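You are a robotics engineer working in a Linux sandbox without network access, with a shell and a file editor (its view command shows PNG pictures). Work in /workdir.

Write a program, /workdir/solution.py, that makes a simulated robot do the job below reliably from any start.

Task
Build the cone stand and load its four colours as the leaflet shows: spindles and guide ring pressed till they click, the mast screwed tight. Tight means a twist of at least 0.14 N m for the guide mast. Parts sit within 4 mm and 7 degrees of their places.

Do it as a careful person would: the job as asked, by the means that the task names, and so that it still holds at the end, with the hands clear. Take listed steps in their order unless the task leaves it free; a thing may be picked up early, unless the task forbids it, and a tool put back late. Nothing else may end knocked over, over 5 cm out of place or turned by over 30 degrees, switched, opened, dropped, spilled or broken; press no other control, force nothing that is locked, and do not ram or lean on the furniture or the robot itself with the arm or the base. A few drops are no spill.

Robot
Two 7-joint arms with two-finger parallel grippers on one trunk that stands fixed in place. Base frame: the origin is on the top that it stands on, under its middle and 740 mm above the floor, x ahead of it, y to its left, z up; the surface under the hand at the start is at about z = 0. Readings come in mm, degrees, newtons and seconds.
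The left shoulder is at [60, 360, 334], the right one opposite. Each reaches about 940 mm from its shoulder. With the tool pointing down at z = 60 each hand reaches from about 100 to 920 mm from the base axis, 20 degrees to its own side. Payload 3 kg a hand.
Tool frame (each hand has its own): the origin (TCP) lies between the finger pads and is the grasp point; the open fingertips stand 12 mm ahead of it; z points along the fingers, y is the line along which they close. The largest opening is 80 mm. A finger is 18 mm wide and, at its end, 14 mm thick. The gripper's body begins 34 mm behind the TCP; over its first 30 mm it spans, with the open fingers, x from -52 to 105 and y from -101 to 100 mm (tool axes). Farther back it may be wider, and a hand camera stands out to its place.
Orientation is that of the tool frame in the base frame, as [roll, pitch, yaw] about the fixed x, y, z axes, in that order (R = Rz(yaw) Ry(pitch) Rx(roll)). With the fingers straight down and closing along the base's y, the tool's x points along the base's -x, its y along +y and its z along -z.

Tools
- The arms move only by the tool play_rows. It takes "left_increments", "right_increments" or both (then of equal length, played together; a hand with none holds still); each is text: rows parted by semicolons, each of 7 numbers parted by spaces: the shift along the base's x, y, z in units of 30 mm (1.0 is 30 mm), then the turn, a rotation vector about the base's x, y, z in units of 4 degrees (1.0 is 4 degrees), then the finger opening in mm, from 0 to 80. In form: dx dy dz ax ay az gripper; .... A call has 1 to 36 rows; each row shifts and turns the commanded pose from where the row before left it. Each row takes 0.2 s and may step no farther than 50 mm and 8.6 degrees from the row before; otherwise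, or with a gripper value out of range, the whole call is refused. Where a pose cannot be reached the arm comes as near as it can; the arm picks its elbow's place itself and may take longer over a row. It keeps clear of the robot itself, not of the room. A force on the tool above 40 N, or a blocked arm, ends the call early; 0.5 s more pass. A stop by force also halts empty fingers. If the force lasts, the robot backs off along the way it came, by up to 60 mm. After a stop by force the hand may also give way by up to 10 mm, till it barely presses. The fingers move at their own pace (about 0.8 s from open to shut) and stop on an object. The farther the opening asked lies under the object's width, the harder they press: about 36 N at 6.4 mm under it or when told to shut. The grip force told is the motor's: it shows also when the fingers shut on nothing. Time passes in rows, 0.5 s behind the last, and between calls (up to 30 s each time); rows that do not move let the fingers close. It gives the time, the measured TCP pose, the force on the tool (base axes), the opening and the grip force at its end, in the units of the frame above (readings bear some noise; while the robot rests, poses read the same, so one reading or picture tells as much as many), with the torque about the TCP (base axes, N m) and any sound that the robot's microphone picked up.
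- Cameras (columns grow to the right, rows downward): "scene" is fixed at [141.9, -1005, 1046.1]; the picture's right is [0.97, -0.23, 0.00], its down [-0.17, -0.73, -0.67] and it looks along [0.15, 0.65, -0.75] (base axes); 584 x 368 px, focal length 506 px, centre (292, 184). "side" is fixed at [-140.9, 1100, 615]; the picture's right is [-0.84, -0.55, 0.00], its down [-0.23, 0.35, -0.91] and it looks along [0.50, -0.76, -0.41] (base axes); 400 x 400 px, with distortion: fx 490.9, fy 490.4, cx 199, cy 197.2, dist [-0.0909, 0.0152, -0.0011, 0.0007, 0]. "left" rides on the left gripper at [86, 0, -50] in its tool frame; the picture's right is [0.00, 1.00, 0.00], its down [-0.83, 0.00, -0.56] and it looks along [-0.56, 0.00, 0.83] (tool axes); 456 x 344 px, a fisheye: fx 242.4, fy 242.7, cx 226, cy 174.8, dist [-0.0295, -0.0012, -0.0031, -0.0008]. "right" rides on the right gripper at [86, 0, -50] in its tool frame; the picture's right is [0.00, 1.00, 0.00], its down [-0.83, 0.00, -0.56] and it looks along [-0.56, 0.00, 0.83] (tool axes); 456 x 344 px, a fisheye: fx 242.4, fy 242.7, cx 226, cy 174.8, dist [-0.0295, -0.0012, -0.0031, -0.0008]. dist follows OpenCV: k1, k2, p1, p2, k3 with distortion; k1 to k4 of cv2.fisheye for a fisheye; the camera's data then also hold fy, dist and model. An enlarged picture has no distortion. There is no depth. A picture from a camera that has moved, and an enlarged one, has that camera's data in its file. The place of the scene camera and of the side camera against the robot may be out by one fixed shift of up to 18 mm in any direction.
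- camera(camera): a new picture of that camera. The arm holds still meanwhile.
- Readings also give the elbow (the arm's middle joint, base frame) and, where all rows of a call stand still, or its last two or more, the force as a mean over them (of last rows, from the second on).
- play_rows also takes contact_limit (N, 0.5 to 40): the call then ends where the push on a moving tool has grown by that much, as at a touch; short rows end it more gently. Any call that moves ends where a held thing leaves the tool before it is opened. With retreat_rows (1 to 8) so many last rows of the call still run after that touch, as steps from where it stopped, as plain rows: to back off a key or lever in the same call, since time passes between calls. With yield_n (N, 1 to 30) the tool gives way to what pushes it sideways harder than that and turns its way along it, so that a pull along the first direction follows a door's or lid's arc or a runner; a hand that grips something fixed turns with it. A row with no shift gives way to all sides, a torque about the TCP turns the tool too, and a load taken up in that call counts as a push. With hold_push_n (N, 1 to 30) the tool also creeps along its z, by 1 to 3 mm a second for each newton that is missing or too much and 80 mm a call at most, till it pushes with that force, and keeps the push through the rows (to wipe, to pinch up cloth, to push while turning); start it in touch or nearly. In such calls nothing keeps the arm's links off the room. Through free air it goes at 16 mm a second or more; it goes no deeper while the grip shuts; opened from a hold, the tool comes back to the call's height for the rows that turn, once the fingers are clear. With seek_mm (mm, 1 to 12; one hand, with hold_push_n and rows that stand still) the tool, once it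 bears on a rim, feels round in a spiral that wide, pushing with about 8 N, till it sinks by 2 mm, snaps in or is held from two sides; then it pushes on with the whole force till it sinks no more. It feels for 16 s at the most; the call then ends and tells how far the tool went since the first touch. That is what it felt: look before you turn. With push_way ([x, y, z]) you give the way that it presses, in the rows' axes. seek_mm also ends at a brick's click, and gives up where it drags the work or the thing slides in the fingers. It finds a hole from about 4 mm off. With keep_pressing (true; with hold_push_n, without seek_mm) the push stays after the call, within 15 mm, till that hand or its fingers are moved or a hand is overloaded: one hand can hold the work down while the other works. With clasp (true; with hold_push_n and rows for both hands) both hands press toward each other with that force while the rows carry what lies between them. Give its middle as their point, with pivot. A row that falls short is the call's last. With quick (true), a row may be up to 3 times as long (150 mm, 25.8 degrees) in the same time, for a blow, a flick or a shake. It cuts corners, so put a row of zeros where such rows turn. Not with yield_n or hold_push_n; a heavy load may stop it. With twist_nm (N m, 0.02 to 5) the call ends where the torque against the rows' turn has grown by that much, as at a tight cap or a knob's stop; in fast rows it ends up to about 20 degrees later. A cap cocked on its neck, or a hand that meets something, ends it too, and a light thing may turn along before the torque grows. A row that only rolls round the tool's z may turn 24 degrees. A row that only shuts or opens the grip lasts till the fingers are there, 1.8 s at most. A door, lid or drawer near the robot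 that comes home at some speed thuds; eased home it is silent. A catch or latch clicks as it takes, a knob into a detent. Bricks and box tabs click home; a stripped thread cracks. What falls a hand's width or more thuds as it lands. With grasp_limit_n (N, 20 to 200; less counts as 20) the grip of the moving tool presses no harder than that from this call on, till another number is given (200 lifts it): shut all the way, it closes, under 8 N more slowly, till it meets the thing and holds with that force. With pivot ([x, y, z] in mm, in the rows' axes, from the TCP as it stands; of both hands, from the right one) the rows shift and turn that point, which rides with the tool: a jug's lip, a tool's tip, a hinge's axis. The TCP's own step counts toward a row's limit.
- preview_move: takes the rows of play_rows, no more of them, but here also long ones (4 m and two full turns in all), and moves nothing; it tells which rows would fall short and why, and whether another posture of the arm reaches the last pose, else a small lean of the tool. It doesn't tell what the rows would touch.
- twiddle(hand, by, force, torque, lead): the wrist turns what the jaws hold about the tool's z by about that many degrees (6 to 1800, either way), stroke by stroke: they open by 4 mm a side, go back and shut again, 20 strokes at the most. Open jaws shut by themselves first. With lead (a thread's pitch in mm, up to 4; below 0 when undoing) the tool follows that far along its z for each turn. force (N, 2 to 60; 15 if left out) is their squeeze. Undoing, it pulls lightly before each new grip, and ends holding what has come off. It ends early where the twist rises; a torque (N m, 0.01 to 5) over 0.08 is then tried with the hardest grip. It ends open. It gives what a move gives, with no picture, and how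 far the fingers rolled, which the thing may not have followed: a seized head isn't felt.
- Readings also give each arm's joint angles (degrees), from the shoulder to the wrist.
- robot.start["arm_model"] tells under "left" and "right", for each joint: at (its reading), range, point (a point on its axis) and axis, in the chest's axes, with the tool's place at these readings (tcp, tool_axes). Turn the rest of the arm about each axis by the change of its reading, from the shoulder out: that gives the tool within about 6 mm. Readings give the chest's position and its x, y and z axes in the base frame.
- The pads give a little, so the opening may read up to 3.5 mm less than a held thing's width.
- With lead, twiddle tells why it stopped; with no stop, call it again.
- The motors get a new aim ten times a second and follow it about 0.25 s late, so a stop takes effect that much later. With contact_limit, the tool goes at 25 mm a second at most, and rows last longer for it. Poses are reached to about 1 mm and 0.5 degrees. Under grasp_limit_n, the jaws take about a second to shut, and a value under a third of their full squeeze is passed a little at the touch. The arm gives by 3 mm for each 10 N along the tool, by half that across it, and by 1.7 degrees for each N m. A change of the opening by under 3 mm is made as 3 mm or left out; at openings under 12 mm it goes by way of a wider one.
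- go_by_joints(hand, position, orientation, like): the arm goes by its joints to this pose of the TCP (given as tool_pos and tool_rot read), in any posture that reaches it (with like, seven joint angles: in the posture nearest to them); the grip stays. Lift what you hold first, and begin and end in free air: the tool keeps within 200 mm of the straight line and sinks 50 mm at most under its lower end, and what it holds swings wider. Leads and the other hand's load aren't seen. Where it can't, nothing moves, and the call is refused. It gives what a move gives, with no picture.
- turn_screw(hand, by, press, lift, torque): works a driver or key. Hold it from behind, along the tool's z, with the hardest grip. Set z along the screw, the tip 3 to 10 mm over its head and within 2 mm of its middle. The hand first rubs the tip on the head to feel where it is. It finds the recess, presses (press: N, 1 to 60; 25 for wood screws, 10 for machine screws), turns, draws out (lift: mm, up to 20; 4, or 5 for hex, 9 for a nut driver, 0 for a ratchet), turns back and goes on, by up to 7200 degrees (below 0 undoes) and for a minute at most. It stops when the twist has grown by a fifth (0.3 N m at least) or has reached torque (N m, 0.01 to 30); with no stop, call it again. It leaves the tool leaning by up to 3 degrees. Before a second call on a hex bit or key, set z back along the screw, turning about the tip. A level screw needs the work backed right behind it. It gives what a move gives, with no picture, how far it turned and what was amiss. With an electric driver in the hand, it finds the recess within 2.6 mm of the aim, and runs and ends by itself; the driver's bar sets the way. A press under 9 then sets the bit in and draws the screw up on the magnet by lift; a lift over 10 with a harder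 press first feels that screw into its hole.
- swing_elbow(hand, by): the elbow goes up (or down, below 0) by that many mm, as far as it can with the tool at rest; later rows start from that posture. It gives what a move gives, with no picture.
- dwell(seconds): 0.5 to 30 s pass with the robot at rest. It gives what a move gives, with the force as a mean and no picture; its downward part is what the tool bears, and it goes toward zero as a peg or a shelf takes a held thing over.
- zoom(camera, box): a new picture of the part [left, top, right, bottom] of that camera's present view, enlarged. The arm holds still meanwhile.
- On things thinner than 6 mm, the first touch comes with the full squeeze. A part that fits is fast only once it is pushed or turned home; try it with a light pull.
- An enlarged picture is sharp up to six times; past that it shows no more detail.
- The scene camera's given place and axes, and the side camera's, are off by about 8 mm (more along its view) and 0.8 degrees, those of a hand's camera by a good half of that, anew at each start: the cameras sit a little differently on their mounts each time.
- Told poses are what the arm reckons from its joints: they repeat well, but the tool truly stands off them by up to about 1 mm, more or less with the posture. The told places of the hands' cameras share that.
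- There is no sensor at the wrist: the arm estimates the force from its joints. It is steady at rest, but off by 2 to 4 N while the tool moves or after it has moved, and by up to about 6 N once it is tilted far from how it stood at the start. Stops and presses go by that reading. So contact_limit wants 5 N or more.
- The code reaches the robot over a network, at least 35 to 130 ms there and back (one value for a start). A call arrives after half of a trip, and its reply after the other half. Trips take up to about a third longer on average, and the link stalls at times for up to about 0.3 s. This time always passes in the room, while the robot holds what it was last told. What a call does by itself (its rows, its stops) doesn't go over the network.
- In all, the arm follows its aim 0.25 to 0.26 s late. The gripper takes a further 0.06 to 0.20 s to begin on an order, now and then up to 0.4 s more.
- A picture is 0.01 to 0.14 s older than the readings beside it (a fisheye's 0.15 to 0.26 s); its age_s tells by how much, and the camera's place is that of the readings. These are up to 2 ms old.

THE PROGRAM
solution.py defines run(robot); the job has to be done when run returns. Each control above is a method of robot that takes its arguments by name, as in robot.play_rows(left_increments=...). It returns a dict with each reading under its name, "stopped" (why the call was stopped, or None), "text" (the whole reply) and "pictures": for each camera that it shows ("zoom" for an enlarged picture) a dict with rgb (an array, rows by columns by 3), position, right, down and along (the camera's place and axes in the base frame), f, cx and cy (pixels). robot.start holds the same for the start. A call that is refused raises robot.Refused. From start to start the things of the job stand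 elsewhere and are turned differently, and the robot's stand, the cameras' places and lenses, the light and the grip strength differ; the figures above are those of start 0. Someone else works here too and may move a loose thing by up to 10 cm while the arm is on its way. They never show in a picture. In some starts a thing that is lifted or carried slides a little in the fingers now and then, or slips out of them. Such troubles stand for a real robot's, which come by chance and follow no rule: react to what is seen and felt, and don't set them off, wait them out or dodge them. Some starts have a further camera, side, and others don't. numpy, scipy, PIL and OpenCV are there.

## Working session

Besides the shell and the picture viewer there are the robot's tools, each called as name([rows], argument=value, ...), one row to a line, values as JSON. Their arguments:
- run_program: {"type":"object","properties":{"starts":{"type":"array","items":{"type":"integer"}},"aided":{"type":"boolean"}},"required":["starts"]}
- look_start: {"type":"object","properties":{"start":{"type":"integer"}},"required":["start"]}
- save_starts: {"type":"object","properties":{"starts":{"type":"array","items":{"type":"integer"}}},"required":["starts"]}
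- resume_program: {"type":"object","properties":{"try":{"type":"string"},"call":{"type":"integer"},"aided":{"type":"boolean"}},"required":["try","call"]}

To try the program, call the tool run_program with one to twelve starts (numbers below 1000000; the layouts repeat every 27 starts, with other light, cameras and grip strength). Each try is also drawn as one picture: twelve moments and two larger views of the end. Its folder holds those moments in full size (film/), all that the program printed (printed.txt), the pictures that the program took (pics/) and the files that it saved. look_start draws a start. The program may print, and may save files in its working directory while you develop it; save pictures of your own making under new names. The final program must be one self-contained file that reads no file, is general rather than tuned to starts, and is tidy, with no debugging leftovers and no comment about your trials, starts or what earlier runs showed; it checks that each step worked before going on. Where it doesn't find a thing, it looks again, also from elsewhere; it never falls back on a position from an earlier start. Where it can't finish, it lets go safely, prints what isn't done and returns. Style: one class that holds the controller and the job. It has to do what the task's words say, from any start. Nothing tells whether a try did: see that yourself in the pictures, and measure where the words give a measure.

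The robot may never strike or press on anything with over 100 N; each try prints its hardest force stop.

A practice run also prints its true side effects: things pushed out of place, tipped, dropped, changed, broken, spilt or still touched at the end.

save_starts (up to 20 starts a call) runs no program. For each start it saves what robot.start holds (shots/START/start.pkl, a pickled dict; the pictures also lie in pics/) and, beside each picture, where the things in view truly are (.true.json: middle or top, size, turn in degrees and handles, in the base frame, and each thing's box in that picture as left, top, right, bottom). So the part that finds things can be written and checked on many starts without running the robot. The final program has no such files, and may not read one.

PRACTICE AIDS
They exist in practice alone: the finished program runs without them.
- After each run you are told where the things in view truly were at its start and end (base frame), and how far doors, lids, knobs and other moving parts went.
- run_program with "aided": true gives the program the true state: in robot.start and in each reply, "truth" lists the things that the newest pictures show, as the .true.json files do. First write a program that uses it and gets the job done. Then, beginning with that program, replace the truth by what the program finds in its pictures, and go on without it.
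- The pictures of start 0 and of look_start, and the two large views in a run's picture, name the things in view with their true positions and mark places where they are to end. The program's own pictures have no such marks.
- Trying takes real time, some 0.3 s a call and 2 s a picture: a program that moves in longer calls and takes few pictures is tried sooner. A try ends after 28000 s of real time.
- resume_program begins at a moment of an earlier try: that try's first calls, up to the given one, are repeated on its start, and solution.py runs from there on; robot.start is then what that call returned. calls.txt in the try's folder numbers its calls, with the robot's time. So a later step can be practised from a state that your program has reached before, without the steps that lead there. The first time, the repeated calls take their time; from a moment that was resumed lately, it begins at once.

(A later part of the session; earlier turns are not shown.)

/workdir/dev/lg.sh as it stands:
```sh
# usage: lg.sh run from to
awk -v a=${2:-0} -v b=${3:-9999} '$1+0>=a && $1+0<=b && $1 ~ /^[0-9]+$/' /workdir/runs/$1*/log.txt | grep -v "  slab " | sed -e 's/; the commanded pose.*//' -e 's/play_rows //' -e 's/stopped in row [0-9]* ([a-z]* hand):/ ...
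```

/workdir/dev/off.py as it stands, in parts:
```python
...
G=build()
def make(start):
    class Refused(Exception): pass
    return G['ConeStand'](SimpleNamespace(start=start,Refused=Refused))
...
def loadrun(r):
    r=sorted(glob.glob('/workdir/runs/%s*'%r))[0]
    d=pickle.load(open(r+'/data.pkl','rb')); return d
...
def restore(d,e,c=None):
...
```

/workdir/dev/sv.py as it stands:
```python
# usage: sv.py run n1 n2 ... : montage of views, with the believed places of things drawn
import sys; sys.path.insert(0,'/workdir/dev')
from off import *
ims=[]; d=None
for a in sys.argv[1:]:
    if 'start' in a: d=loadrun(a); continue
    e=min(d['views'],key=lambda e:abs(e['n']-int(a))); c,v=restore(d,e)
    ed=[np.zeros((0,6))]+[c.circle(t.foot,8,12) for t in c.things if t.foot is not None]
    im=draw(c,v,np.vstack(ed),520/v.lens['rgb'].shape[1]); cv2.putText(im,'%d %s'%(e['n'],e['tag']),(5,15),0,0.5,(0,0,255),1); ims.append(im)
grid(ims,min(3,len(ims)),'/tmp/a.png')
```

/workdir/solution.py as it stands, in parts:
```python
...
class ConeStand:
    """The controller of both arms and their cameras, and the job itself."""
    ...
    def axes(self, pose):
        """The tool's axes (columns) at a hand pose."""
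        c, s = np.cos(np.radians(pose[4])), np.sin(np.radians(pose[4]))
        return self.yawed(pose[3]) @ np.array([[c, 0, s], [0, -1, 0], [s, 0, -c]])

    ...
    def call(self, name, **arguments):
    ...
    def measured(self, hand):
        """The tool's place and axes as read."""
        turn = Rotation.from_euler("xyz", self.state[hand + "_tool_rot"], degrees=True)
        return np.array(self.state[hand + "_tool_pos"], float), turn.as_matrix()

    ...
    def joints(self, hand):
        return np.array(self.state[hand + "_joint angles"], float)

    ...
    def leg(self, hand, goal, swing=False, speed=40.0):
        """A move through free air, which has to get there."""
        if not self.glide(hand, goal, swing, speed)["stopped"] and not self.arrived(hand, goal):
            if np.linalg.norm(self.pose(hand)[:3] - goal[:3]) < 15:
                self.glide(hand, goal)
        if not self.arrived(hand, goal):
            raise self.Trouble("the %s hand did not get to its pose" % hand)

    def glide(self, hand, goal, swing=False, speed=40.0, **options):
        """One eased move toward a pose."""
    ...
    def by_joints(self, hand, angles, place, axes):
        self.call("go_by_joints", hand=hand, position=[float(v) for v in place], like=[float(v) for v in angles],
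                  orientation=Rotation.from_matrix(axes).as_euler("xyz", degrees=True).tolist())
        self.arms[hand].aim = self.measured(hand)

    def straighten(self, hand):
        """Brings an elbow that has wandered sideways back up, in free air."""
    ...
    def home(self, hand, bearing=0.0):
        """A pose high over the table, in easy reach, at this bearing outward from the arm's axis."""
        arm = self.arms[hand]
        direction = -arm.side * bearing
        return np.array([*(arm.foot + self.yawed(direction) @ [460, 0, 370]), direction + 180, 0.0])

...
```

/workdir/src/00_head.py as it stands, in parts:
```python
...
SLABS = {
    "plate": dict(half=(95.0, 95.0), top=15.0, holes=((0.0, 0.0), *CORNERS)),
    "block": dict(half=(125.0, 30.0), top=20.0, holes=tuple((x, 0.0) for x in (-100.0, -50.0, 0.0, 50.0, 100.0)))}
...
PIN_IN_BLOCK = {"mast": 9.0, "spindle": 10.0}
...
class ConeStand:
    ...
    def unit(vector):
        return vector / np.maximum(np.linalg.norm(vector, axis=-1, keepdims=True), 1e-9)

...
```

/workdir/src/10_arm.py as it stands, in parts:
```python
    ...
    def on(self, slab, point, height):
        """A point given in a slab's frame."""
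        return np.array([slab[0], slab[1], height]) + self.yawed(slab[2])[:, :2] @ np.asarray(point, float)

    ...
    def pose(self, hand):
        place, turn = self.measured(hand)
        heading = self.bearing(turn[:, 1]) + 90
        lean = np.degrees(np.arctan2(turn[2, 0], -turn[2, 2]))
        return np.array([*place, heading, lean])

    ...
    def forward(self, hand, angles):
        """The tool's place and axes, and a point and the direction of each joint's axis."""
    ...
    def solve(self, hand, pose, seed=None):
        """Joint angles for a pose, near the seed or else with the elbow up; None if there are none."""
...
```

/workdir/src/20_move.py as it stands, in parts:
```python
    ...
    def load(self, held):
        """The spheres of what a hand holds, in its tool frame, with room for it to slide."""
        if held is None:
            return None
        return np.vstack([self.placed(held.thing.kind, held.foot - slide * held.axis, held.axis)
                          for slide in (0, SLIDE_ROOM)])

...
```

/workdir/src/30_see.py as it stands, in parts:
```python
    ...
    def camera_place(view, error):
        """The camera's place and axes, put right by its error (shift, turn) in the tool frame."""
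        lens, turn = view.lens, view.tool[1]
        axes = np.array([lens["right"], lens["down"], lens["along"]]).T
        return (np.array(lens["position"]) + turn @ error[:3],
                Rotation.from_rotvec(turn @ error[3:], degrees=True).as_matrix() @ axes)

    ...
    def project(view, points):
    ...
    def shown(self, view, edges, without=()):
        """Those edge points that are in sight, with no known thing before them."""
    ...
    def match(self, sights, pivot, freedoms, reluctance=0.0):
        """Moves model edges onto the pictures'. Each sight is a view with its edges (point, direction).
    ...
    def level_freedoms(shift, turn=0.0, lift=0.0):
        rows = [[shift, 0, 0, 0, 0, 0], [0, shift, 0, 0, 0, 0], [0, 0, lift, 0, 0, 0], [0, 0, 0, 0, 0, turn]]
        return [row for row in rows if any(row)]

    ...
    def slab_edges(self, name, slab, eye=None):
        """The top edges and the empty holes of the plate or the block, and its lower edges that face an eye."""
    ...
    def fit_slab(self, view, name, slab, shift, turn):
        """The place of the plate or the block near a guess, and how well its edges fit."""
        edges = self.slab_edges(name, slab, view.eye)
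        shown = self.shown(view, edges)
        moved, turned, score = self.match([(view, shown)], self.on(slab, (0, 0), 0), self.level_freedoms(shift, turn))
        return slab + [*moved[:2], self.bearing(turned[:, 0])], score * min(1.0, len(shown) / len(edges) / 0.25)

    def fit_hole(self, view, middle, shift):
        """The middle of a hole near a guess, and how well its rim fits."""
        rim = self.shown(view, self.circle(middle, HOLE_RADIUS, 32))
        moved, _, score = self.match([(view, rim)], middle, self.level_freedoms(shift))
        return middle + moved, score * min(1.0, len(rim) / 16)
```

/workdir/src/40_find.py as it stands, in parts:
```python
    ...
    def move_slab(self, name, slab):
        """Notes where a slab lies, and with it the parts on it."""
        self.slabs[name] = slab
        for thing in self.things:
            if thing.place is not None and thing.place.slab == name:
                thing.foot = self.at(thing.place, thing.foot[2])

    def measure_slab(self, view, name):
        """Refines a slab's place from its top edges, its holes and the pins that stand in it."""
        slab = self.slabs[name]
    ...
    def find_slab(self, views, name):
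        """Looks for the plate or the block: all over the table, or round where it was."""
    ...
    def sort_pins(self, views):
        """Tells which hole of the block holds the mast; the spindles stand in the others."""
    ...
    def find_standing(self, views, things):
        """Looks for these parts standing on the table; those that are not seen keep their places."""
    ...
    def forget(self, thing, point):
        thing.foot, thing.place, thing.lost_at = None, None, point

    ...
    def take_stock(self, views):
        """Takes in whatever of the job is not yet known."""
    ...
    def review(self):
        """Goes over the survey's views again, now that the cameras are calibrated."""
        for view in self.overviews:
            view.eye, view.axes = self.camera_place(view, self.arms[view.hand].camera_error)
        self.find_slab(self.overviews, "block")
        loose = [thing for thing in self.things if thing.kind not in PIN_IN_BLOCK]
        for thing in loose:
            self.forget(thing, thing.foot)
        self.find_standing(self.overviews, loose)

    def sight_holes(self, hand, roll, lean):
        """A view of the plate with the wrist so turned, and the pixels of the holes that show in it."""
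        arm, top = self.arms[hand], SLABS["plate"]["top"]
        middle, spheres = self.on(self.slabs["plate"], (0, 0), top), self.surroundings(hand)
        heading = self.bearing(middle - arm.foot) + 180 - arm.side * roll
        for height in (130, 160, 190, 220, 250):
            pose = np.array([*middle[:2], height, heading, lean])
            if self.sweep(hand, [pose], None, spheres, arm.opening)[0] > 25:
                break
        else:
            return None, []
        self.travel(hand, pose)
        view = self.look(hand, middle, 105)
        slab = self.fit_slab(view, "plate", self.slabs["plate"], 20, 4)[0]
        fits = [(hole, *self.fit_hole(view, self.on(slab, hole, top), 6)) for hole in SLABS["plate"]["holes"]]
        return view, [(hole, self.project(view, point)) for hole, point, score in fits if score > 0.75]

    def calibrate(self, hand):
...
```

```bash
cd /workdir; cat > /tmp/e.py <<'E'
import sys; sys.path.insert(0,'dev'); from ed import sub
sub('40_find.py','''        self.find_slab(self.overviews, "block")
        loose = [thing for thing in self.things if thing.kind not in PIN_IN_BLOCK]
        for thing in loose:
            self.forget(thing, thing.foot)
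        self.find_standing(self.overviews, loose)
''','''        for thing in self.things:
            self.forget(thing, thing.foot)
        self.find_slab(self.overviews, "block")
        self.sort_pins(self.overviews)
        self.take_stock(self.overviews)
''')
sub('40_find.py','''        slab = self.fit_slab(view, "plate", self.slabs["plate"], 20, 4)[0]
        fits = [(hole, *self.fit_hole(view, self.on(slab, hole, top), 6)) for hole in SLABS["plate"]["holes"]]
        return view, [(hole, self.project(view, point)) for hole, point, score in fits if score > 0.75]
''','''        return view, self.hole_pixels(view)

    def hole_pixels(self, view):
        """The plate's holes that show clearly, each with its pixel. The camera may be nearer or farther than told."""
        plate, top = self.slabs["plate"], SLABS["plate"]["top"]
        middle, edges = self.on(plate, (0, 0), top), self.shown(view, self.slab_edges("plate", plate))
        along_view = [*(26 * self.unit(middle - view.eye)), 0, 0, 0]
        shift, turn, _ = self.match([(view, edges)], middle, [*self.level_freedoms(22, 4), along_view])
        fits = [(hole, *self.fit_hole(view, middle + shift + turn @ (self.on(plate, hole, top) - middle), 6))
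                for hole in SLABS["plate"]["holes"]]
        return [(hole, self.project(view, point)) for hole, point, score in fits if score > 0.8]
''')
E
python /tmp/e.py; cd dev; cat > t27.py <<'E'
from off import *
from scipy.optimize import least_squares
import os
for r in sys.argv[1:]:
  d=loadrun(r)
  for hand in G['HANDS']:
    V=[e for e in d['views'] if e['tag']=='sight_holes' and e['hand']==hand][:5]
    if not V: continue
    sighted=[]
    for e in V:
        c,v=restore(d,e); sighted.append((v,c.hole_pixels(v)))
    def misses(values):
        rows=[0.04*values[:3],0.4*values[3:6],0.25*values[9:]]
        for (view,holes),offset in zip(sighted,values[9:].reshape(-1,3)):
            view.eye,view.axes=c.camera_place(view,values[:6])
            for hole,pixel in holes:
                point=c.on(values[6:9],hole,15)+offset
                rows.append((c.project(view,point)-pixel)*np.linalg.norm(point-view.eye)/view.lens['f'])
        return np.concatenate(rows)
    fit=least_squares(misses,np.r_[np.zeros(6),c.slabs['plate'],np.zeros(3*len(sighted))],loss='soft_l1',f_scale=0.4)
    print(r,hand[0],[len(h) for _,h in sighted],fit.x[:6].round(1),'p85 %.2f max %.1f off %.1f'%(np.percentile(np.abs(fit.fun),85),np.abs(fit.fun).max(),np.abs(fit.x[9:]).max()),flush=True)
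E
python t27.py $(cd ../runs; ls -d 027* 023_start1[468] 023_start2[02] | sed 's/$/\//')
```

```text
Traceback (most recent call last):
  File "/workdir/dev/t27.py", line 5, in <module>
    d=loadrun(r)
  File "/workdir/dev/off.py", line 28, in loadrun
    d=pickle.load(open(r+'/data.pkl','rb')); return d
                  ~~~~^^^^^^^^^^^^^^^^^^^^
NotADirectoryError: [Errno 20] Not a directory: '/workdir/runs/023_start14/calls.txt/data.pkl'
```

```bash
cd /workdir; W=190 sh dev/lg.sh 027_start53 300 420 | head -50
```

```text
308 close [273.9 299.1 0. ] 0.73 
312 picked 53.0 2.0
315 hold pad [-0.7 1.3 14. ] -1.7 0.71 w 52.7 0.9
315 to plate [ 50. -50.] 0.0 [291. -1.7]
322 hold pad [ 0.1 0.8 12.9] -2.9 0.60 w 52.7 2.0
324 set down [366.9 -47.8 46.1]
328 seat fit [-0. 0.2 -1.2] 0.89 
328 GRIP felt pad [394.4 297.2 0. ] right 240 0 4 c0 t=686
334 close [394.4 300. 0. ] 0.70 
338 picked 52.7 1.1
341 hold pad [ 0.4 0.9 13.6] -2.3 0.70 w 52.7 0.7
341 to plate [-50. 50.] 0.0 [170.7 -2.3]
347 hold pad [-0.1 0.6 13.9] -1.8 0.63 w 52.7 0.6
349 set down [283.4 66.2 45.1]
353 seat fit [-0.1 0.9 -1.3] 0.88 
353 GRIP felt pad [184.5 295.6 0. ] right 345 -22 4 c71 t=729
361 close [184.1 297.3 0. ] 0.73 
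364 ! right t=753 [185.7 296.4 17.2] F [-1.3, -0.4, 0.0] T [0.09, -0.07, -0.19] w 52.0 1.0 the held thing left the tool
365 picked 52.0 2.2
368 hold pad [ 4.5 0.3 16. ] -22.8 0.69 w 52.0 1.6
368 to plate [-50. -50.] 0.0 [245.9 -22.8]
376 hold pad [ 4.6 0.7 16.3] -23.0 0.69 w 52.0 1.9
378 ! right t=778 [269.2 -36.6 97.1] F [-0.7, 0.9, 1.2] T [0.0, -0.05, -0.31] w 52.0 0.9 the arm was blocked (hand on something outside)
378 TROUBLE set_down the felt pad did not go down to its place fit 0.69
381 hold pad [ 2.9 0.5 15.1] -28.4 0.54 w 52.0 1.6
381 TROUBLE choose_placing there is nowhere to put the felt pad fit 0.54
384 hold pad [ 2.7 0.7 14.7] -28.3 0.61 w 52.0 1.6
384 TROUBLE choose_placing there is nowhere to put the felt pad fit 0.61
387 hold pad [ 2.9 1. 14.5] -28.5 0.54 w 52.0 1.9
387 to table [ 540. -525.] 0.0 [150. -28.5]
393 hold pad [ 3.7 0.4 15.2] -28.5 0.55 w 52.0 1.8
395 set down [ 539.8 -525.7 1. ]
397 GRIP felt pad [ 539.8 -525.7 0. ] right 180 0 4 c12 t=810
399 ! right t=819 [ 536.6 -524. 269.4] F [0.5, 0.7, -0.4] T [0.2, -0.08, -0.28] w 74.1 0.0 right hand out of reach, approached as far as the arm can: row 5 (row 5: joint 6 at its end (1 is a
399 off pose right [ 0.2 -0.1 -30.6 0.1 -1. ] [0.5, 0.7, -0.4] [ 143.1 -9.2 -154.5 115.7 158.4 -32.8 -147. ]
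400 ! right t=820 [ 536.1 -521.7 270.3] F [0.3, 0.6, -2.0] T [0.19, -0.16, -0.27] w 74.1 0.2 right hand out of reach, approached as far as the arm can: row 1 (row 1: joint 3, 5, 6 at its end
400 off pose right [ 16.3 -161.6 -99.7 -29.2 -25.5] [0.3, 0.6, -2.0] [ 150.8 -8.8 -163.6 115.2 163.1 -32.7 -151.8]
400 TROUBLE grasp the right hand did not get to its pose fit 0.55
400 GRIP felt pad [ 539.8 -525.7 0. ] right 120 0 4 c25 t=820
401 ! right t=826 [ 536.3 -521.9 272.4] F [0.6, 1.6, -2.9] T [0.03, -0.16, -0.36] w 74.1 0.0 right hand out of reach, approached as far as the arm can: row 1 (row 1: joint 3, 5, 6 at its end
401 off pose right [ 0.2 -0.2 -27.9 0. 0. ] [0.6, 1.6, -2.9] [ 150.5 -8.6 -163.3 115. 163.3 -33. -152.1]
402 ! right t=827 [ 536. -521.7 273.3] F [0.1, 1.2, -2.4] T [0.09, -0.15, -0.35] w 74.1 0.1 right hand out of reach, approached as far as the arm can: row 1 (row 1: joint 3, 5, 6 at its end 
402 off pose right [ -0.1 0. -26.7 0. 0. ] [0.1, 1.2, -2.4] [ 150.4 -8.6 -163.2 114.9 163.4 -33.1 -152.2]
403 ! right t=828 [ 535.9 -518.7 274.1] F [-0.2, 0.2, -0.3] T [0.21, -0.08, -0.21] w 74.1 0.1 right hand out of reach, approached as far as the arm can: row 1 (row 1: joint 3, 5, 6 at its en
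403 off pose right [ 16.1 -158.6 -95.9 -28.7 -25.6] [-0.2, 0.2, -0.3] [ 150.3 -8.3 -162.8 115.2 163.6 -33.1 -152.5]
403 TROUBLE grasp the right hand did not get to its pose fit 0.55
403 GRIP felt pad [ 539.8 -525.7 0. ] right 210 0 4 c37 t=828
404 ! right t=835 [ 535. -518.8 279.6] F [1.5, 0.5, -0.7] T [0.25, -0.07, -0.32] w 74.1 0.0 right hand out of reach, approached as far as the arm can: row 1 (row 1: joint 3, 5, 6 at its end 
404 off pose right [ -0.9 -0.1 -24.5 -0.1 -0.6] [1.5, 0.5, -0.7] [ 149.8 -7.4 -162.4 115.6 163.8 -32.9 -152.7]
405 ! right t=836 [ 534.6 -518.7 282.1] F [1.0, 1.7, -0.9] T [0.04, -0.04, -0.37] w 74.1 0.0 right hand out of reach, approached as far as the arm can: row 1 (row 1: joint 3, 5, 6 at its end
```

```bash
cd /workdir/dev; python t27.py 027_start36 027_start54 027_start41 027_start43 027_start45 027_start51 027_start52 027_start53 023_start14 023_start16 023_start18 023_start20 023_start22; cd ..; sed -n 368,398p runs/027_start53/all.txt | cut -c1-150; python - <<'E'
import sys; sys.path.insert(0,'/workdir/dev')
from off import *
d=loadrun('027_start53')
for e in d['views']:
    if 355<e['n']<400: print(e['n'],e['tag'],e['tool'][0],e['joints']['right'])
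E
```

```text
027_start36 l [5, 5, 5, 5, 5] [  3.8  -0.1 -14.7   0.2   0.2  -0.5] p85 0.21 max 0.7 off 0.5
027_start54 r [5, 5, 5, 5, 5] [ 14.2  -2.3 -13.   -0.1  -0.2   0.1] p85 0.16 max 0.9 off 0.4
027_start54 l [5, 5, 5, 5, 5] [ 2.2 -2.1 -2.  -0.2  0.  -0.2] p85 0.17 max 0.7 off 0.5
027_start41 r [5, 5, 5, 5, 5] [-4.2  2.9 -2.1 -0.1  0.  -0.2] p85 0.16 max 0.9 off 0.6
027_start41 l [5, 5, 5, 5, 5] [-2.7  2.7 -4.2  0.2 -0.1  0.1] p85 0.17 max 0.5 off 0.6
027_start43 r [5, 4, 5, 5, 5] [ 5.1  0.2 -6.4 -0.1 -0.1 -0.1] p85 0.18 max 0.8 off 0.5
027_start43 l [5, 4, 5, 5, 5] [ 5.1  0.2 -0.7  0.3  0.3  0.1] p85 0.15 max 0.8 off 0.5
027_start45 r [5, 5, 5, 5, 5] [ 1.9 -1.5  0.2  0.1  0.4  0.2] p85 0.15 max 0.7 off 0.5
027_start45 l [5, 5, 5, 5, 5] [-1.9 -5.   2.6 -0.1  0.3 -0.1] p85 0.16 max 0.5 off 0.6
027_start51 r [5, 5, 5, 5, 5] [ 6.2  0.9 -0.9 -0.1  0.5  0.4] p85 0.15 max 0.8 off 0.4
027_start51 l [5, 5, 5, 5, 5] [-6.3  1.6  2.6  0.2  0.2 -0.2] p85 0.19 max 0.5 off 1.0
027_start52 r [5, 5, 5, 5, 5] [ 0.4  2.5 -0.4  0.2 -0.   0.1] p85 0.17 max 0.7 off 0.5
027_start52 l [5, 5, 5, 5, 5] [-1.5  3.6  6.4  0.2 -0.3  0.1] p85 0.18 max 0.7 off 0.7
027_start53 r [5, 5, 5, 5, 5] [-6.4  3.4  6.6  0.2 -0.1  0.2] p85 0.20 max 0.9 off 0.4
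027_start53 l [5, 5, 5, 5, 5] [ 4.8  2.1 -6.9  0.4 -0.6 -0.1] p85 0.15 max 0.7 off 0.6
023_start14 r [5, 5, 5, 5, 5] [ 1.5  0.6  0.1  0.1  0.  -0.2] p85 0.16 max 0.8 off 0.8
023_start14 l [5, 5, 5, 5, 5] [ 1.5  2.3 -1.5  0.5  0.  -0.2] p85 0.17 max 0.7 off 0.5
023_start16 r [5, 5, 5, 5, 5] [-1.  -4.8  7.2  0.  -0.3  0. ] p85 0.16 max 0.9 off 0.5
023_start16 l [5, 5, 5, 5, 5] [-3.9  3.1  5.7  0.5 -0.7 -0. ] p85 0.18 max 0.7 off 0.6
023_start18 l [5, 5, 5, 5, 5] [-3.4  2.6 -0.3 -0.1 -0.5 -0.6] p85 0.20 max 0.7 off 2.5
023_start20 r [5, 5, 5, 5, 5] [ 2.   2.2  1.8  0.  -0.1  0.2] p85 0.17 max 0.6 off 0.5
023_start20 l [5, 5, 5, 5, 5] [ 3.7 -2.3  3.4 -0.3  0.5  0. ] p85 0.17 max 0.9 off 0.6
023_start22 r [5, 5, 5, 5, 5] [ 3.5 -4.4 -3.5 -0.1  0.2  0.2] p85 0.19 max 1.0 off 0.7
023_start22 l [5, 5, 5, 5, 5] [-0.2  1.  -1.8  0.3  0.1  0.1] p85 0.17 max 0.7 off 0.7
368 zoom right t=757.2 [185.7 296.3  62.1] F[-0.2, -2.2, 0.3] w52.0 g1.6 {'camera': 'right', 'box': [100, 91, 352, 344]}
369 play_rows right t=759.3 [185.6 295.6  91.8] F[-0.4, -0.8, -1.4] w52.0 g1.9 {}
370 play_rows right t=761.7 [251.2 161.8 215.9] F[0.6, -0.9, -1.0] w52.0 g1.4 {}
371 play_rows right t=765.7 [278.  -17.5 216.1] F[-1.0, 0.1, -0.8] w52.0 g1.2 {}
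372 play_rows right t=767.1 [266.7 -33.9 167.8] F[-0.9, 0.1, 0.5] w52.0 g1.7 {}
373 play_rows right t=768.2 [266.4 -33.  137.8] F[0.8, 0.1, 0.4] w52.0 g1.8 {}
374 dwell right t=769.5 [266.5 -33.1 138.1] F[0.8, 0.1, 0.4] w52.0 g1.9 {'seconds': 0.7}
375 camera right t=769.5 [266.5 -33.1 138.1] F[0.8, 0.1, 0.4] w52.0 g1.9 {'camera': 'right'}
376 zoom right t=769.5 [266.5 -33.1 138.1] F[0.8, 0.1, 0.4] w52.0 g1.9 {'camera': 'right', 'box': [100, 91, 353, 344]}
377 play_rows right t=772.2 [266.7 -33.2 133.3] F[-0.4, 0.9, -0.4] w52.0 g1.6 {}
378 play_rows right t=778.5 [269.2 -36.6  97.1] F[-0.7, 0.9, 1.2] w52.0 g0.9 {'contact_limit': 10}
379 play_rows right t=781.5 [269.  -37.  157.3] F[-0.1, -1.2, 0.4] w52.0 g2.0 {'contact_limit': 20}
380 dwell right t=782.8 [269.1 -36.9 157. ] F[-0.4, -0.7, -0.2] w52.0 g1.6 {'seconds': 0.7}
381 zoom right t=782.8 [269.1 -36.9 157. ] F[-0.4, -0.7, -0.2] w52.0 g1.6 {'camera': 'right', 'box': [101, 91, 354, 344]}
382 play_rows right t=785.5 [269.1 -37.1 177. ] F[-0.2, -1.2, -0.5] w52.0 g2.1 {'contact_limit': 20}
383 dwell right t=786.8 [269.  -37.1 176.9] F[-0.2, -1.2, -0.5] w52.0 g1.6 {'seconds': 0.7}
384 zoom right t=786.8 [269.  -37.1 176.9] F[-0.2, -1.2, -0.5] w52.0 g1.6 {'camera': 'right', 'box': [102, 93, 352, 344]}
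385 play_rows right t=789.8 [268.8 -37.2 196.6] F[1.0, -0.7, -2.4] w52.0 g1.4 {'contact_limit': 20}
386 dwell right t=791.0 [268.8 -37.2 196.8] F[1.0, -0.7, -2.5] w52.0 g1.9 {'seconds': 0.7}
387 zoom right t=791.0 [268.8 -37.2 196.8] F[1.0, -0.7, -2.5] w52.0 g1.9 {'camera': 'right', 'box': [102, 93, 353, 344]}
388 play_rows right t=797.4 [ 535.5 -524.   155.3] F[1.5, 1.3, 0.5] w52.0 g2.2 {}
389 play_rows right t=798.8 [ 535.1 -523.7  120.9] F[0.2, 0.5, 0.1] w52.0 g1.5 {}
390 play_rows right t=799.8 [ 535.  -523.8   90.5] F[0.8, 0.6, -0.1] w52.0 g1.5 {}
391 dwell right t=801.1 [ 535.1 -523.8   90.8] F[0.9, 0.6, -0.1] w52.0 g1.8 {'seconds': 0.7}
392 camera right t=801.1 [ 535.1 -523.8   90.8] F[0.9, 0.6, -0.1] w52.0 g1.8 {'camera': 'right'}
393 zoom right t=801.1 [ 535.1 -523.8   90.8] F[0.9, 0.6, -0.1] w52.0 g1.8 {'camera': 'right', 'box': [103, 93, 354, 344]}
394 play_rows right t=803.4 [ 535.6 -523.8   85.6] F[1.1, 1.8, -0.7] w52.0 g1.8 {}
395 play_rows right t=806.7 [ 536.1 -524.    16.1] F[-0.2, -0.6, 1.5] w52.4 g1.7 {'contact_limit': 10}
396 play_rows right t=807.9 [ 536.1 -524.    16. ] F[-0.2, -0.1, 0.6] w74.1 g0.1 {}
397 play_rows right t=810.5 [ 536.4 -523.9  134.8] F[1.1, 0.9, -2.0] w74.1 g0.1 {}
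398 play_rows right t=817.3 [ 536.1 -524.4  164.8] F[1.0, 1.1, -0.8] w74.1 g0.1 {'contact_limit': 15}
360 approach [185.9 294.3 120.2] [  78.    36.4   -3.5   98.9   32.5   49.4 -112.1]
361 look_closely [185.9 294.3 120.2] [  78.    36.4   -3.5   98.9   32.5   49.4 -112.1]
368 check_hold [185.7 296.3  62.1] [  76.6   43.    -1.4   97.    33.6   44.9 -114.3]
375 present [266.5 -33.1 138.1] [122.8  -6.8 -60.9 170.1  23.6 -10.2 -29.1]
376 check_hold [266.5 -33.1 138.1] [122.8  -6.8 -60.9 170.1  23.6 -10.2 -29.1]
381 check_hold [269.1 -36.9 157. ] [ 149.7  -19.9  -78.4  156.4   96.8  -20.  -101. ]
384 check_hold [269.  -37.1 176.9] [ 147.   -25.6  -75.1  153.3  105.4  -26.1 -111.9]
387 check_hold [268.8 -37.2 196.8] [ 144.1  -28.6  -71.5  151.   111.5  -30.  -119. ]
392 present [ 535.1 -523.8   90.8] [ 134.5  -29.6 -139.9  141.9   61.6  -29.8  -49.1]
393 check_hold [ 535.1 -523.8   90.8] [ 134.5  -29.6 -139.9  141.9   61.6  -29.8  -49.1]
```

```bash
cd /workdir; python dev/sv.py 027_start53 368 376 381 393
```

```text
(no output)
```

View /tmp/a.png

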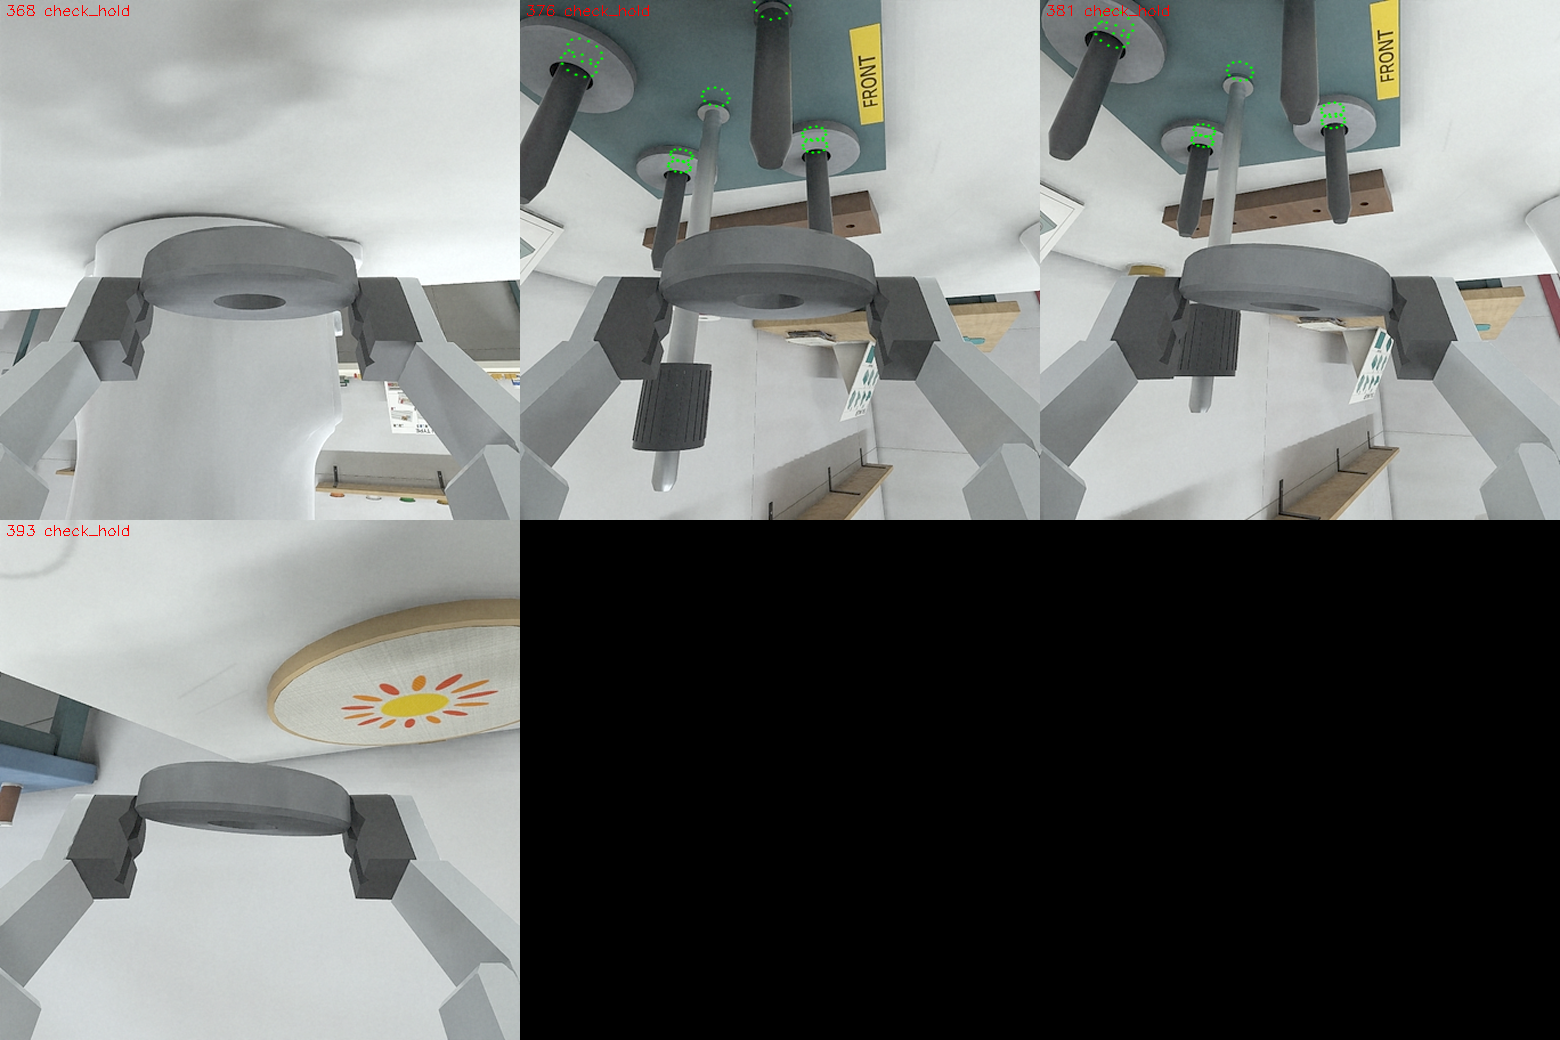

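```bash
cd /workdir/dev; cat > t28.py <<'E'
from off import *
import os
np.set_printoptions(precision=0,suppress=True,linewidth=160)
rows=[]
for r in sorted(glob.glob('/workdir/runs/02[367]_*')):
    d=pickle.load(open(r+'/data.pkl','rb')); c=make(d['start']); last=None
    for e in d['views']:
        h=e['hand']; j=e['joints'][h]
        if last is not None and np.abs(j-last).max()<3: continue
        last=j
        c.state[h+'_tool_pos']=e['tool'][0]; c.state[h+'_tool_rot']=Rotation.from_matrix(e['tool'][1]).as_euler('xyz',degrees=True)
        p=c.pose(h); a=c.solve(h,p)
        if a is None: print(os.path.basename(r),e['n'],'no nominal',p,j); continue
        el=np.linalg.norm(c.forward(h,a)[2][3]-c.forward(h,j)[2][3])
        rows.append((el,a[3],a[5],j[2],os.path.basename(r),e['n'],e['tag'],p,j))
print(c.arms['right'].limits.T)
R=np.array([r[:4] for r in rows]); print(len(R),np.percentile(R[:,0],[50,75,90,97,99]))
for lo,hi in ((0,100),(100,130),(130,150),(150,158),(158,163),(163,168),(168,180)):
    m=(R[:,1]>=lo)&(R[:,1]<hi); print(lo,hi,m.sum(),np.percentile(R[m,0],[50,90,100]) if m.any() else '')
for r in sorted(rows,key=lambda r:-r[0])[:22]: print('%.0f j4=%.0f j6=%.0f'%r[:3],*r[4:])
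E
python t28.py
```

```text
027_start53 392 no nominal [ 535. -524.   91.  150.  -29.] [ 134.  -30. -140.  142.   62.  -30.  -49.]
[[-164.  -99. -164.    6. -164.  -33. -209.]
 [ 164.   99.  164.  174.  164.  179.  119.]]
1315 [ 6. 14. 29. 44. 66.]
0 100 108 [ 6. 29. 46.]
100 130 224 [ 10.  40. 118.]
130 150 616 [ 6. 24. 68.]
150 158 181 [ 3. 11. 49.]
158 163 92 [  5.  16. 106.]
163 168 54 [ 4. 21. 82.]
168 180 40 [  7.  39. 163.]
163 j4=171 j6=4 027_start53 387 check_hold [269. -37. 197. 247. -24.] [ 144.  -29.  -72.  151.  112.  -30. -119.]
139 j4=169 j6=-0 027_start53 384 check_hold [269. -37. 177. 247. -24.] [ 147.  -26.  -75.  153.  105.  -26. -112.]
118 j4=127 j6=67 027_start43 490 present [285. -18. 138.  90.  32.] [ 10.  28.  57. 126. -35.  76.  -0.]
115 j4=125 j6=69 027_start45 365 present [307.  -6. 137. 103.  32.] [  8.  29.  54. 124. -30.  76.   5.]
112 j4=111 j6=93 023_start23 507 present [316.  20. 230. 257.  43.] [  9.  30.  58. 110. -27. 100.   4.]
106 j4=163 j6=-2 027_start53 381 check_hold [269. -37. 157. 247. -24.] [ 150.  -20.  -78.  156.   97.  -20. -101.]
92 j4=128 j6=51 023_start19 499 present [280.  79. 136.  71. -14.] [  15.   23.   50.  127.  -24.   55. -170.]
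88 j4=128 j6=61 026_start9 52 sight_holes [358. -20. 130. 229.  25.] [  2.  23.  47. 127. -18.  64.  14.]
82 j4=168 j6=66 023_start19 184 look_round [ 13. -98. 299. 264.   0.] [ 84. -55.  16. 167.  14.  68.   4.]
80 j4=168 j6=67 023_start22 187 look_round [   6. -106.  300.  266.    0.] [ 87. -57.  15. 168.  14.  69.   5.]
77 j4=121 j6=72 027_start43 627 present [336.  37. 227. 240.  22.] [ -3.  18.  62. 120. -16.  74.   8.]
68 j4=140 j6=71 023_start22 18 survey [400. 170. 360. 180.   5.] [  2. -29.  23. 140.  14.  72.  17.]
67 j4=117 j6=69 026_start9 401 check_seat [307. -67. 135.  87.  31.] [ 34.  27.  33. 116. -28.  74. -10.]
66 j4=116 j6=75 027_start51 426 present [349. -24. 136.  86.  39.] [ 32.  28.  31. 115. -33.  80. -12.]
65 j4=115 j6=72 026_start9 394 present [304. -68. 139.  87.  34.] [ 36.  27.  32. 114. -28.  77. -10.]
56 j4=163 j6=73 023_start17 320 look_round [192. 159. 230. 141.  25.] [ 36. -33.  18. 163.  14.  75.   3.]
56 j4=142 j6=98 023_start22 22 survey [ 330. -400.  360.  180.   30.] [ 13. -32. -17. 142.  -8.  99.   2.]
55 j4=112 j6=83 023_start14 345 present [443. 577.  98. 210.  46.] [ -9.  33. -22. 112.  10.  84.  -8.]
55 j4=128 j6=67 023_start23 363 present [262. -30. 138.  87.  32.] [ 34.  19.  35. 127. -24.  70.  -8.]
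52 j4=171 j6=70 023_start22 197 look_round [  36. -119.  300.  258.    0.] [ 86. -61.   9. 170.   9.  71.  10.]
51 j4=117 j6=40 023_start21 416 approach [ 171. -226.  142.   75.    0.] [ 56.  25.  24. 117. -16.  41. -16.]
50 j4=119 j6=50 026_start9 348 check_seat [404. -72. 135. 102.  11.] [ 28.  24.  25. 118. -19.  52. -12.]
```

```bash
cd /workdir; cat src/*.py > solution.py; cat >> solution.py <<'E'

np.set_printoptions(precision=0, suppress=True, linewidth=200)
def run(robot):
    c = ConeStand(robot); h = 'right'
    def show(tag, r=None):
        a = c.solve(h, c.pose(h))
        print(tag, c.pose(h), c.joints(h), np.array(c.state['right_elbow']), 'nom', a, '' if r is None else [l[:130] for l in r['text'].split('\n') if 'elbow' in l and 'left_elbow' not in l and 'right_elbow' not in l or 'reach' in l or 'stopped' in l], 't', c.state['t'])
    def sw(by):
        try:
            show(' swing %d' % by, c.call('swing_elbow', hand=h, by=by)); c.arms[h].aim = c.measured(h)
        except c.Trouble as e: print(e)
    c.leg(h, c.home(h), True); c.leg('left', c.home('left', 60), True)
    p = np.array([251, 162, 316, 330, -22.]); c.leg(h, p, True); show('a')
    p = np.array([278, -17, 316, 246, -22.]); c.glide(h, p, True); show('b')
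    sw(150)
    p = np.array([266, -33, 238, 246, -23.]); c.glide(h, p); show('c')
    sw(150)
    p = np.array([266, -33, 300, 246, -23.]); c.glide(h, p); show('d')
    p = np.array([535, -400, 250, 150, -28.]); c.glide(h, p, True); show('e')
    sw(200); sw(200)
    p = np.array([535, -400, 250, 150, -28.])
    c.by_joints(h, [134, -30, -140, 142, 62, -30, -49], p[:3], c.axes(p)); show('f')
    sw(200); sw(200)
    c.straighten(h); show('g')
    c.leg(h, c.home(h), True); c.straighten(h); show('h')
    p = np.array([316, 20, 290, 257, 43.]); c.glide(h, p, True); show('i')
    sw(150); sw(150)
E
```

```text
(no output)
```

run_program(starts=[53], aided=true)

```text
start 53: the program ran to its end; ended at 39 s after 19 calls; force stops 0; side effects: none; picture: runs/028_start53/film.png
truly, at the start (base frame, mm): cone stand base middle [325.0, 11.0, 8.0], turned -99.0 degrees; felt pad middle [184.0, 298.0, 5.0], turned -112.0 degrees; red embroidery cone middle [375.0, -154.0, 50.0], turned -83.0 degrees; felt pad middle [274.0, 299.0, 5.0], turned -108.0 degrees; yellow embroidery cone middle [164.0, -169.0, 50.0], turned -60.0 degrees; felt pad middle [395.0, 300.0, 5.0], turned -106.0 degrees; green embroidery cone middle [418.0, -248.0, 50.0], turned -123.0 degrees; felt pad middle [282.0, 422.0, 5.0], turned -92.0 degrees; blue embroidery cone middle [278.0, -174.0, 50.0], turned -84.0 degrees; cone spindle middle [296.0, 203.0, 52.0], turned -92.0 degrees; cone spindle middle [346.0, 201.0, 52.0], turned -92.0 degrees; cone spindle middle [396.0, 200.0, 52.0], turned -92.0 degrees; cone spindle middle [446.0, 198.0, 52.0], turned -92.0 degrees; guide mast middle [496.0, 196.0, 95.0], turned -92.0 degrees; guide ring middle [407.0, -446.0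, 13.0], turned -96.0 degrees; cone stand leaflet middle [664.0, -98.0, 133.0], turned -97.0 degrees
truly, at the end (base frame, mm): cone stand base middle [325.0, 11.0, 8.0], turned -99.0 degrees; felt pad middle [184.0, 298.0, 5.0], turned -112.0 degrees; red embroidery cone middle [375.0, -154.0, 50.0], turned -83.0 degrees; felt pad middle [274.0, 299.0, 5.0], turned -108.0 degrees; yellow embroidery cone middle [164.0, -169.0, 50.0], turned -60.0 degrees; felt pad middle [395.0, 300.0, 5.0], turned -106.0 degrees; green embroidery cone middle [418.0, -248.0, 50.0], turned -123.0 degrees; felt pad middle [282.0, 422.0, 5.0], turned -92.0 degrees; blue embroidery cone middle [278.0, -174.0, 50.0], turned -84.0 degrees; cone spindle middle [296.0, 203.0, 52.0], turned -92.0 degrees; cone spindle middle [346.0, 201.0, 52.0], turned -92.0 degrees; cone spindle middle [396.0, 200.0, 52.0], turned -92.0 degrees; cone spindle middle [446.0, 198.0, 52.0], turned -92.0 degrees; guide mast middle [496.0, 196.0, 95.0], turned -92.0 degrees; guide ring middle [407.0, -446.0, 13.0], turned -96.0 degrees; spindle block middle [396.0, 200.0, 10.0], turned -92.0 degrees
as the arm can: row 1'] t 15.9
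c [266. -33. 238. 246. -23.] [ 49. -27.  14. 169.  29.  16. -30.] [  -3. -403.  652.] nom [ 59. -27.  -0. 170.  12.  14. -18.]  t 17.5
 swing 150 [266. -33. 238. 246. -23.] [ 49. -27.  14. 169.  29.  16. -30.] [  -3. -403.  652.] nom [ 59. -27.  -0. 170.  12.  14. -18.] ['right hand out of reach, approached as far as the arm can: row 1'] t 18.4
d [266. -33. 300. 246. -23.] [ 45. -38.  15. 165.  24.  30. -26.] [ -47. -436.  633.] nom [ 57. -37.  -0. 166.   7.  28. -14.]  t 19.8
e [ 536. -400.  249.  150.  -28.] [-44. -15.  41. 155. -13.  12.  41.] [  80. -305.  655.] nom [ -7. -11.   0. 153. -40.  17.  60.]  t 23.6
 swing 200 [ 535. -400.  249.  150.  -28.] [-23. -12.  17. 154. -32.  15.  54.] [  79. -341.  660.] nom [ -7. -11.   0. 153. -41.  17.  61.] ['right hand out of reach, approached as far as the arm can: row 1'] t 25.0
 swing 200 [ 535. -400.  249.  150.  -28.] [-23. -12.  17. 154. -32.  15.  54.] [  79. -341.  660.] nom [ -7. -11.   0. 153. -41.  17.  60.] ['right hand out of reach, approached as far as the arm can: row 1'] t 25.9
f [ 536. -400.  250.  150.  -28.] [ 20. -13. -27. 151. -51.  21.  68.] [  75. -394.  658.] nom [ -7. -12.   0. 153. -41.  17.  60.]  t 27.9
 swing 200 [ 536. -400.  250.  150.  -28.] [ 20. -13. -27. 151. -51.  21.  68.] [  75. -394.  658.] nom [ -7. -12.   0. 153. -41.  17.  60.] ['right hand out of reach, approached as far as the arm can: row 1'] t 28.8
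 swing 200 [ 536. -400.  250.  150.  -28.] [ 20. -13. -27. 151. -51.  21.  68.] [  75. -394.  658.] nom [ -7. -12.   0. 153. -41.  17.  60.] ['right hand out of reach, approached as far as the arm can: row 1'] t 29.6
g [ 535. -400.  266.  150.  -28.] [ -6. -14.  -0. 153. -36.  19.  56.] [  65. -361.  661.] nom [ -6. -14.   0. 153. -36.  19.  56.]  t 31.2
h [ 520. -360.  370.  180.   -0.] [ 14. -17. -13. 131.  -4.  66.   4.] [  48. -382.  660.] nom [  0. -17.   0. 131.  -0.  65.   0.]  t 33.4
i [316.  20. 290. 257.  43.] [ 45.  14.  18. 107. -14. 102. -11.] [ 149. -235.  622.] nom [ 61.  13.  -0. 107. -11. 101. -14.]  t 37.0
 swing 150 [316.  20. 290. 257.  43.] [ 45.  14.  18. 107. -14. 102. -11.] [ 149. -235.  622.] nom [ 61.  13.  -0. 107. -11. 101. -14.] ['right hand out of reach, approached as far as the arm can: row 1'] t 37.9
 swing 150 [316.  20. 290. 257.  43.] [ 45.  14.  18. 107. -14. 102. -11.] [ 149. -235.  622.] nom [ 61.  13.  -0. 107. -11. 101. -14.] ['right hand out of reach, approached as far as the arm can: row 1'] t 38.8
```

```bash
cd /workdir; grep -n "TROUBLE\|FOUND\|review\|survey\|refound\|GRIP felt" runs/027_start43/log.txt | cut -c1-200; grep -h "heard" runs/027_start4[13]/log.txt | sed 's/.*heard/heard/' | cut -c1-30 | sort | uniq -c; grep -h "pressed" runs/027_start4[13]/log.txt | tr '\n' ' '; grep -h "TROUBLE\|FOUND" runs/027_start{41,51,52,53}/log.txt | head -12 | cut -c1-170
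```

```text
1:  8 survey [342.5  40.5  -0.1] [345.3 199.    8. ] [516.6 -95.3   8.5] ['red', 'yellow', 'green', 'blue'] []
8: 76   refound [('felt pad', array([274.7, 294.2,   0. ])), ('felt pad', array([351.8, 321.6,   0. ])), ('felt pad', array([439.9, 308.9,   0. ])), ('felt pad', array([ 446.4, -285.5,    0. ])), ('re
9: 76 review [340.8 198.5   7.5] [('f', ''), ('f', ''), ('f', ''), ('f', ''), ('r', ''), ('y', ''), ('g', ''), ('b', ''), ('g', '')]
84:245 GRIP felt pad [274.7 294.2   0. ]  right 240 12 4 c22 t=510
95:273 GRIP felt pad [351.8 321.6   0. ]  right 225 0 4 c1 t=557
106:299 GRIP felt pad [439.9 308.9   0. ]  right 240 0 4 c0 t=602
116:324 TROUBLE choose_grip no hand can get at the felt pad fit 0.88
117:373   refound [('felt pad', array([ 241.3, -178. ,    0. ]))]
118:373   FOUND felt pad [ 241.3 -178.     0. ] [0.0, 0.0, 1.0] None 0.48 
119:373 TROUBLE choose_grip no hand can get at the felt pad fit 0.48
120:454   refound [('felt pad', array([314.1, 156. ,   0. ]))]
121:454   FOUND felt pad [314.1 156.    0. ] [0.0, 0.0, 1.0] None 0.40 
122:454 TROUBLE choose_grip no hand can get at the felt pad fit 0.40
123:462   refound [('felt pad', array([258.4, 424.8,   0. ]))]
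124:462   FOUND felt pad [258.4 424.8   0. ] [0.0, 0.0, 1.0] None 0.46 
125:462 GRIP felt pad [258.4 424.8   0. ]  left 195 32 4 c9 t=895
      4 heard: snap
      2 heard: snap | stopped in row 8
144   pressed [395.7  50.9   4.1] 179   pressed [374.6 -48.2   5. ] 212   pressed [297.2  71.9   3.8] 259   pressed [275.8 -23.8   5.7] 547   pressed [335.4  11.4 165.2] 131   pressed [388.2  86.9   3.2] 163   pressed [387.8 -11.6   5.4] 200   pressed [286.7  87.6   6.5] 240   pressed [288.1 -11.6   4.9] 631   pressed [335.7  36.7 165.3] 310 TROUBLE lose the felt pad slipped out of the left hand fit 0.31
318   FOUND felt pad [552.6 425.3   0. ] [0.0, 0.0, 1.0] None 0.53 
165 TROUBLE lose the spindle slipped out of the right hand fit 0.90
182   FOUND spindle [350.3 -22.2  22.4] [0.27, 0.96, -0.02] None 0.66 
326 TROUBLE lose the felt pad slipped out of the left hand fit 0.35
334   FOUND felt pad [515.8 275.6   0. ] [0.0, 0.0, 1.0] None 0.47 
248 TROUBLE lose the felt pad slipped out of the left hand fit 0.12
257   FOUND felt pad [223.7 481.9   0. ] [0.0, 0.0, 1.0] None 0.43 
378 TROUBLE set_down the felt pad did not go down to its place fit 0.69
381 TROUBLE choose_placing there is nowhere to put the felt pad fit 0.54
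384 TROUBLE choose_placing there is nowhere to put the felt pad fit 0.61
400 TROUBLE grasp the right hand did not get to its pose fit 0.55
```

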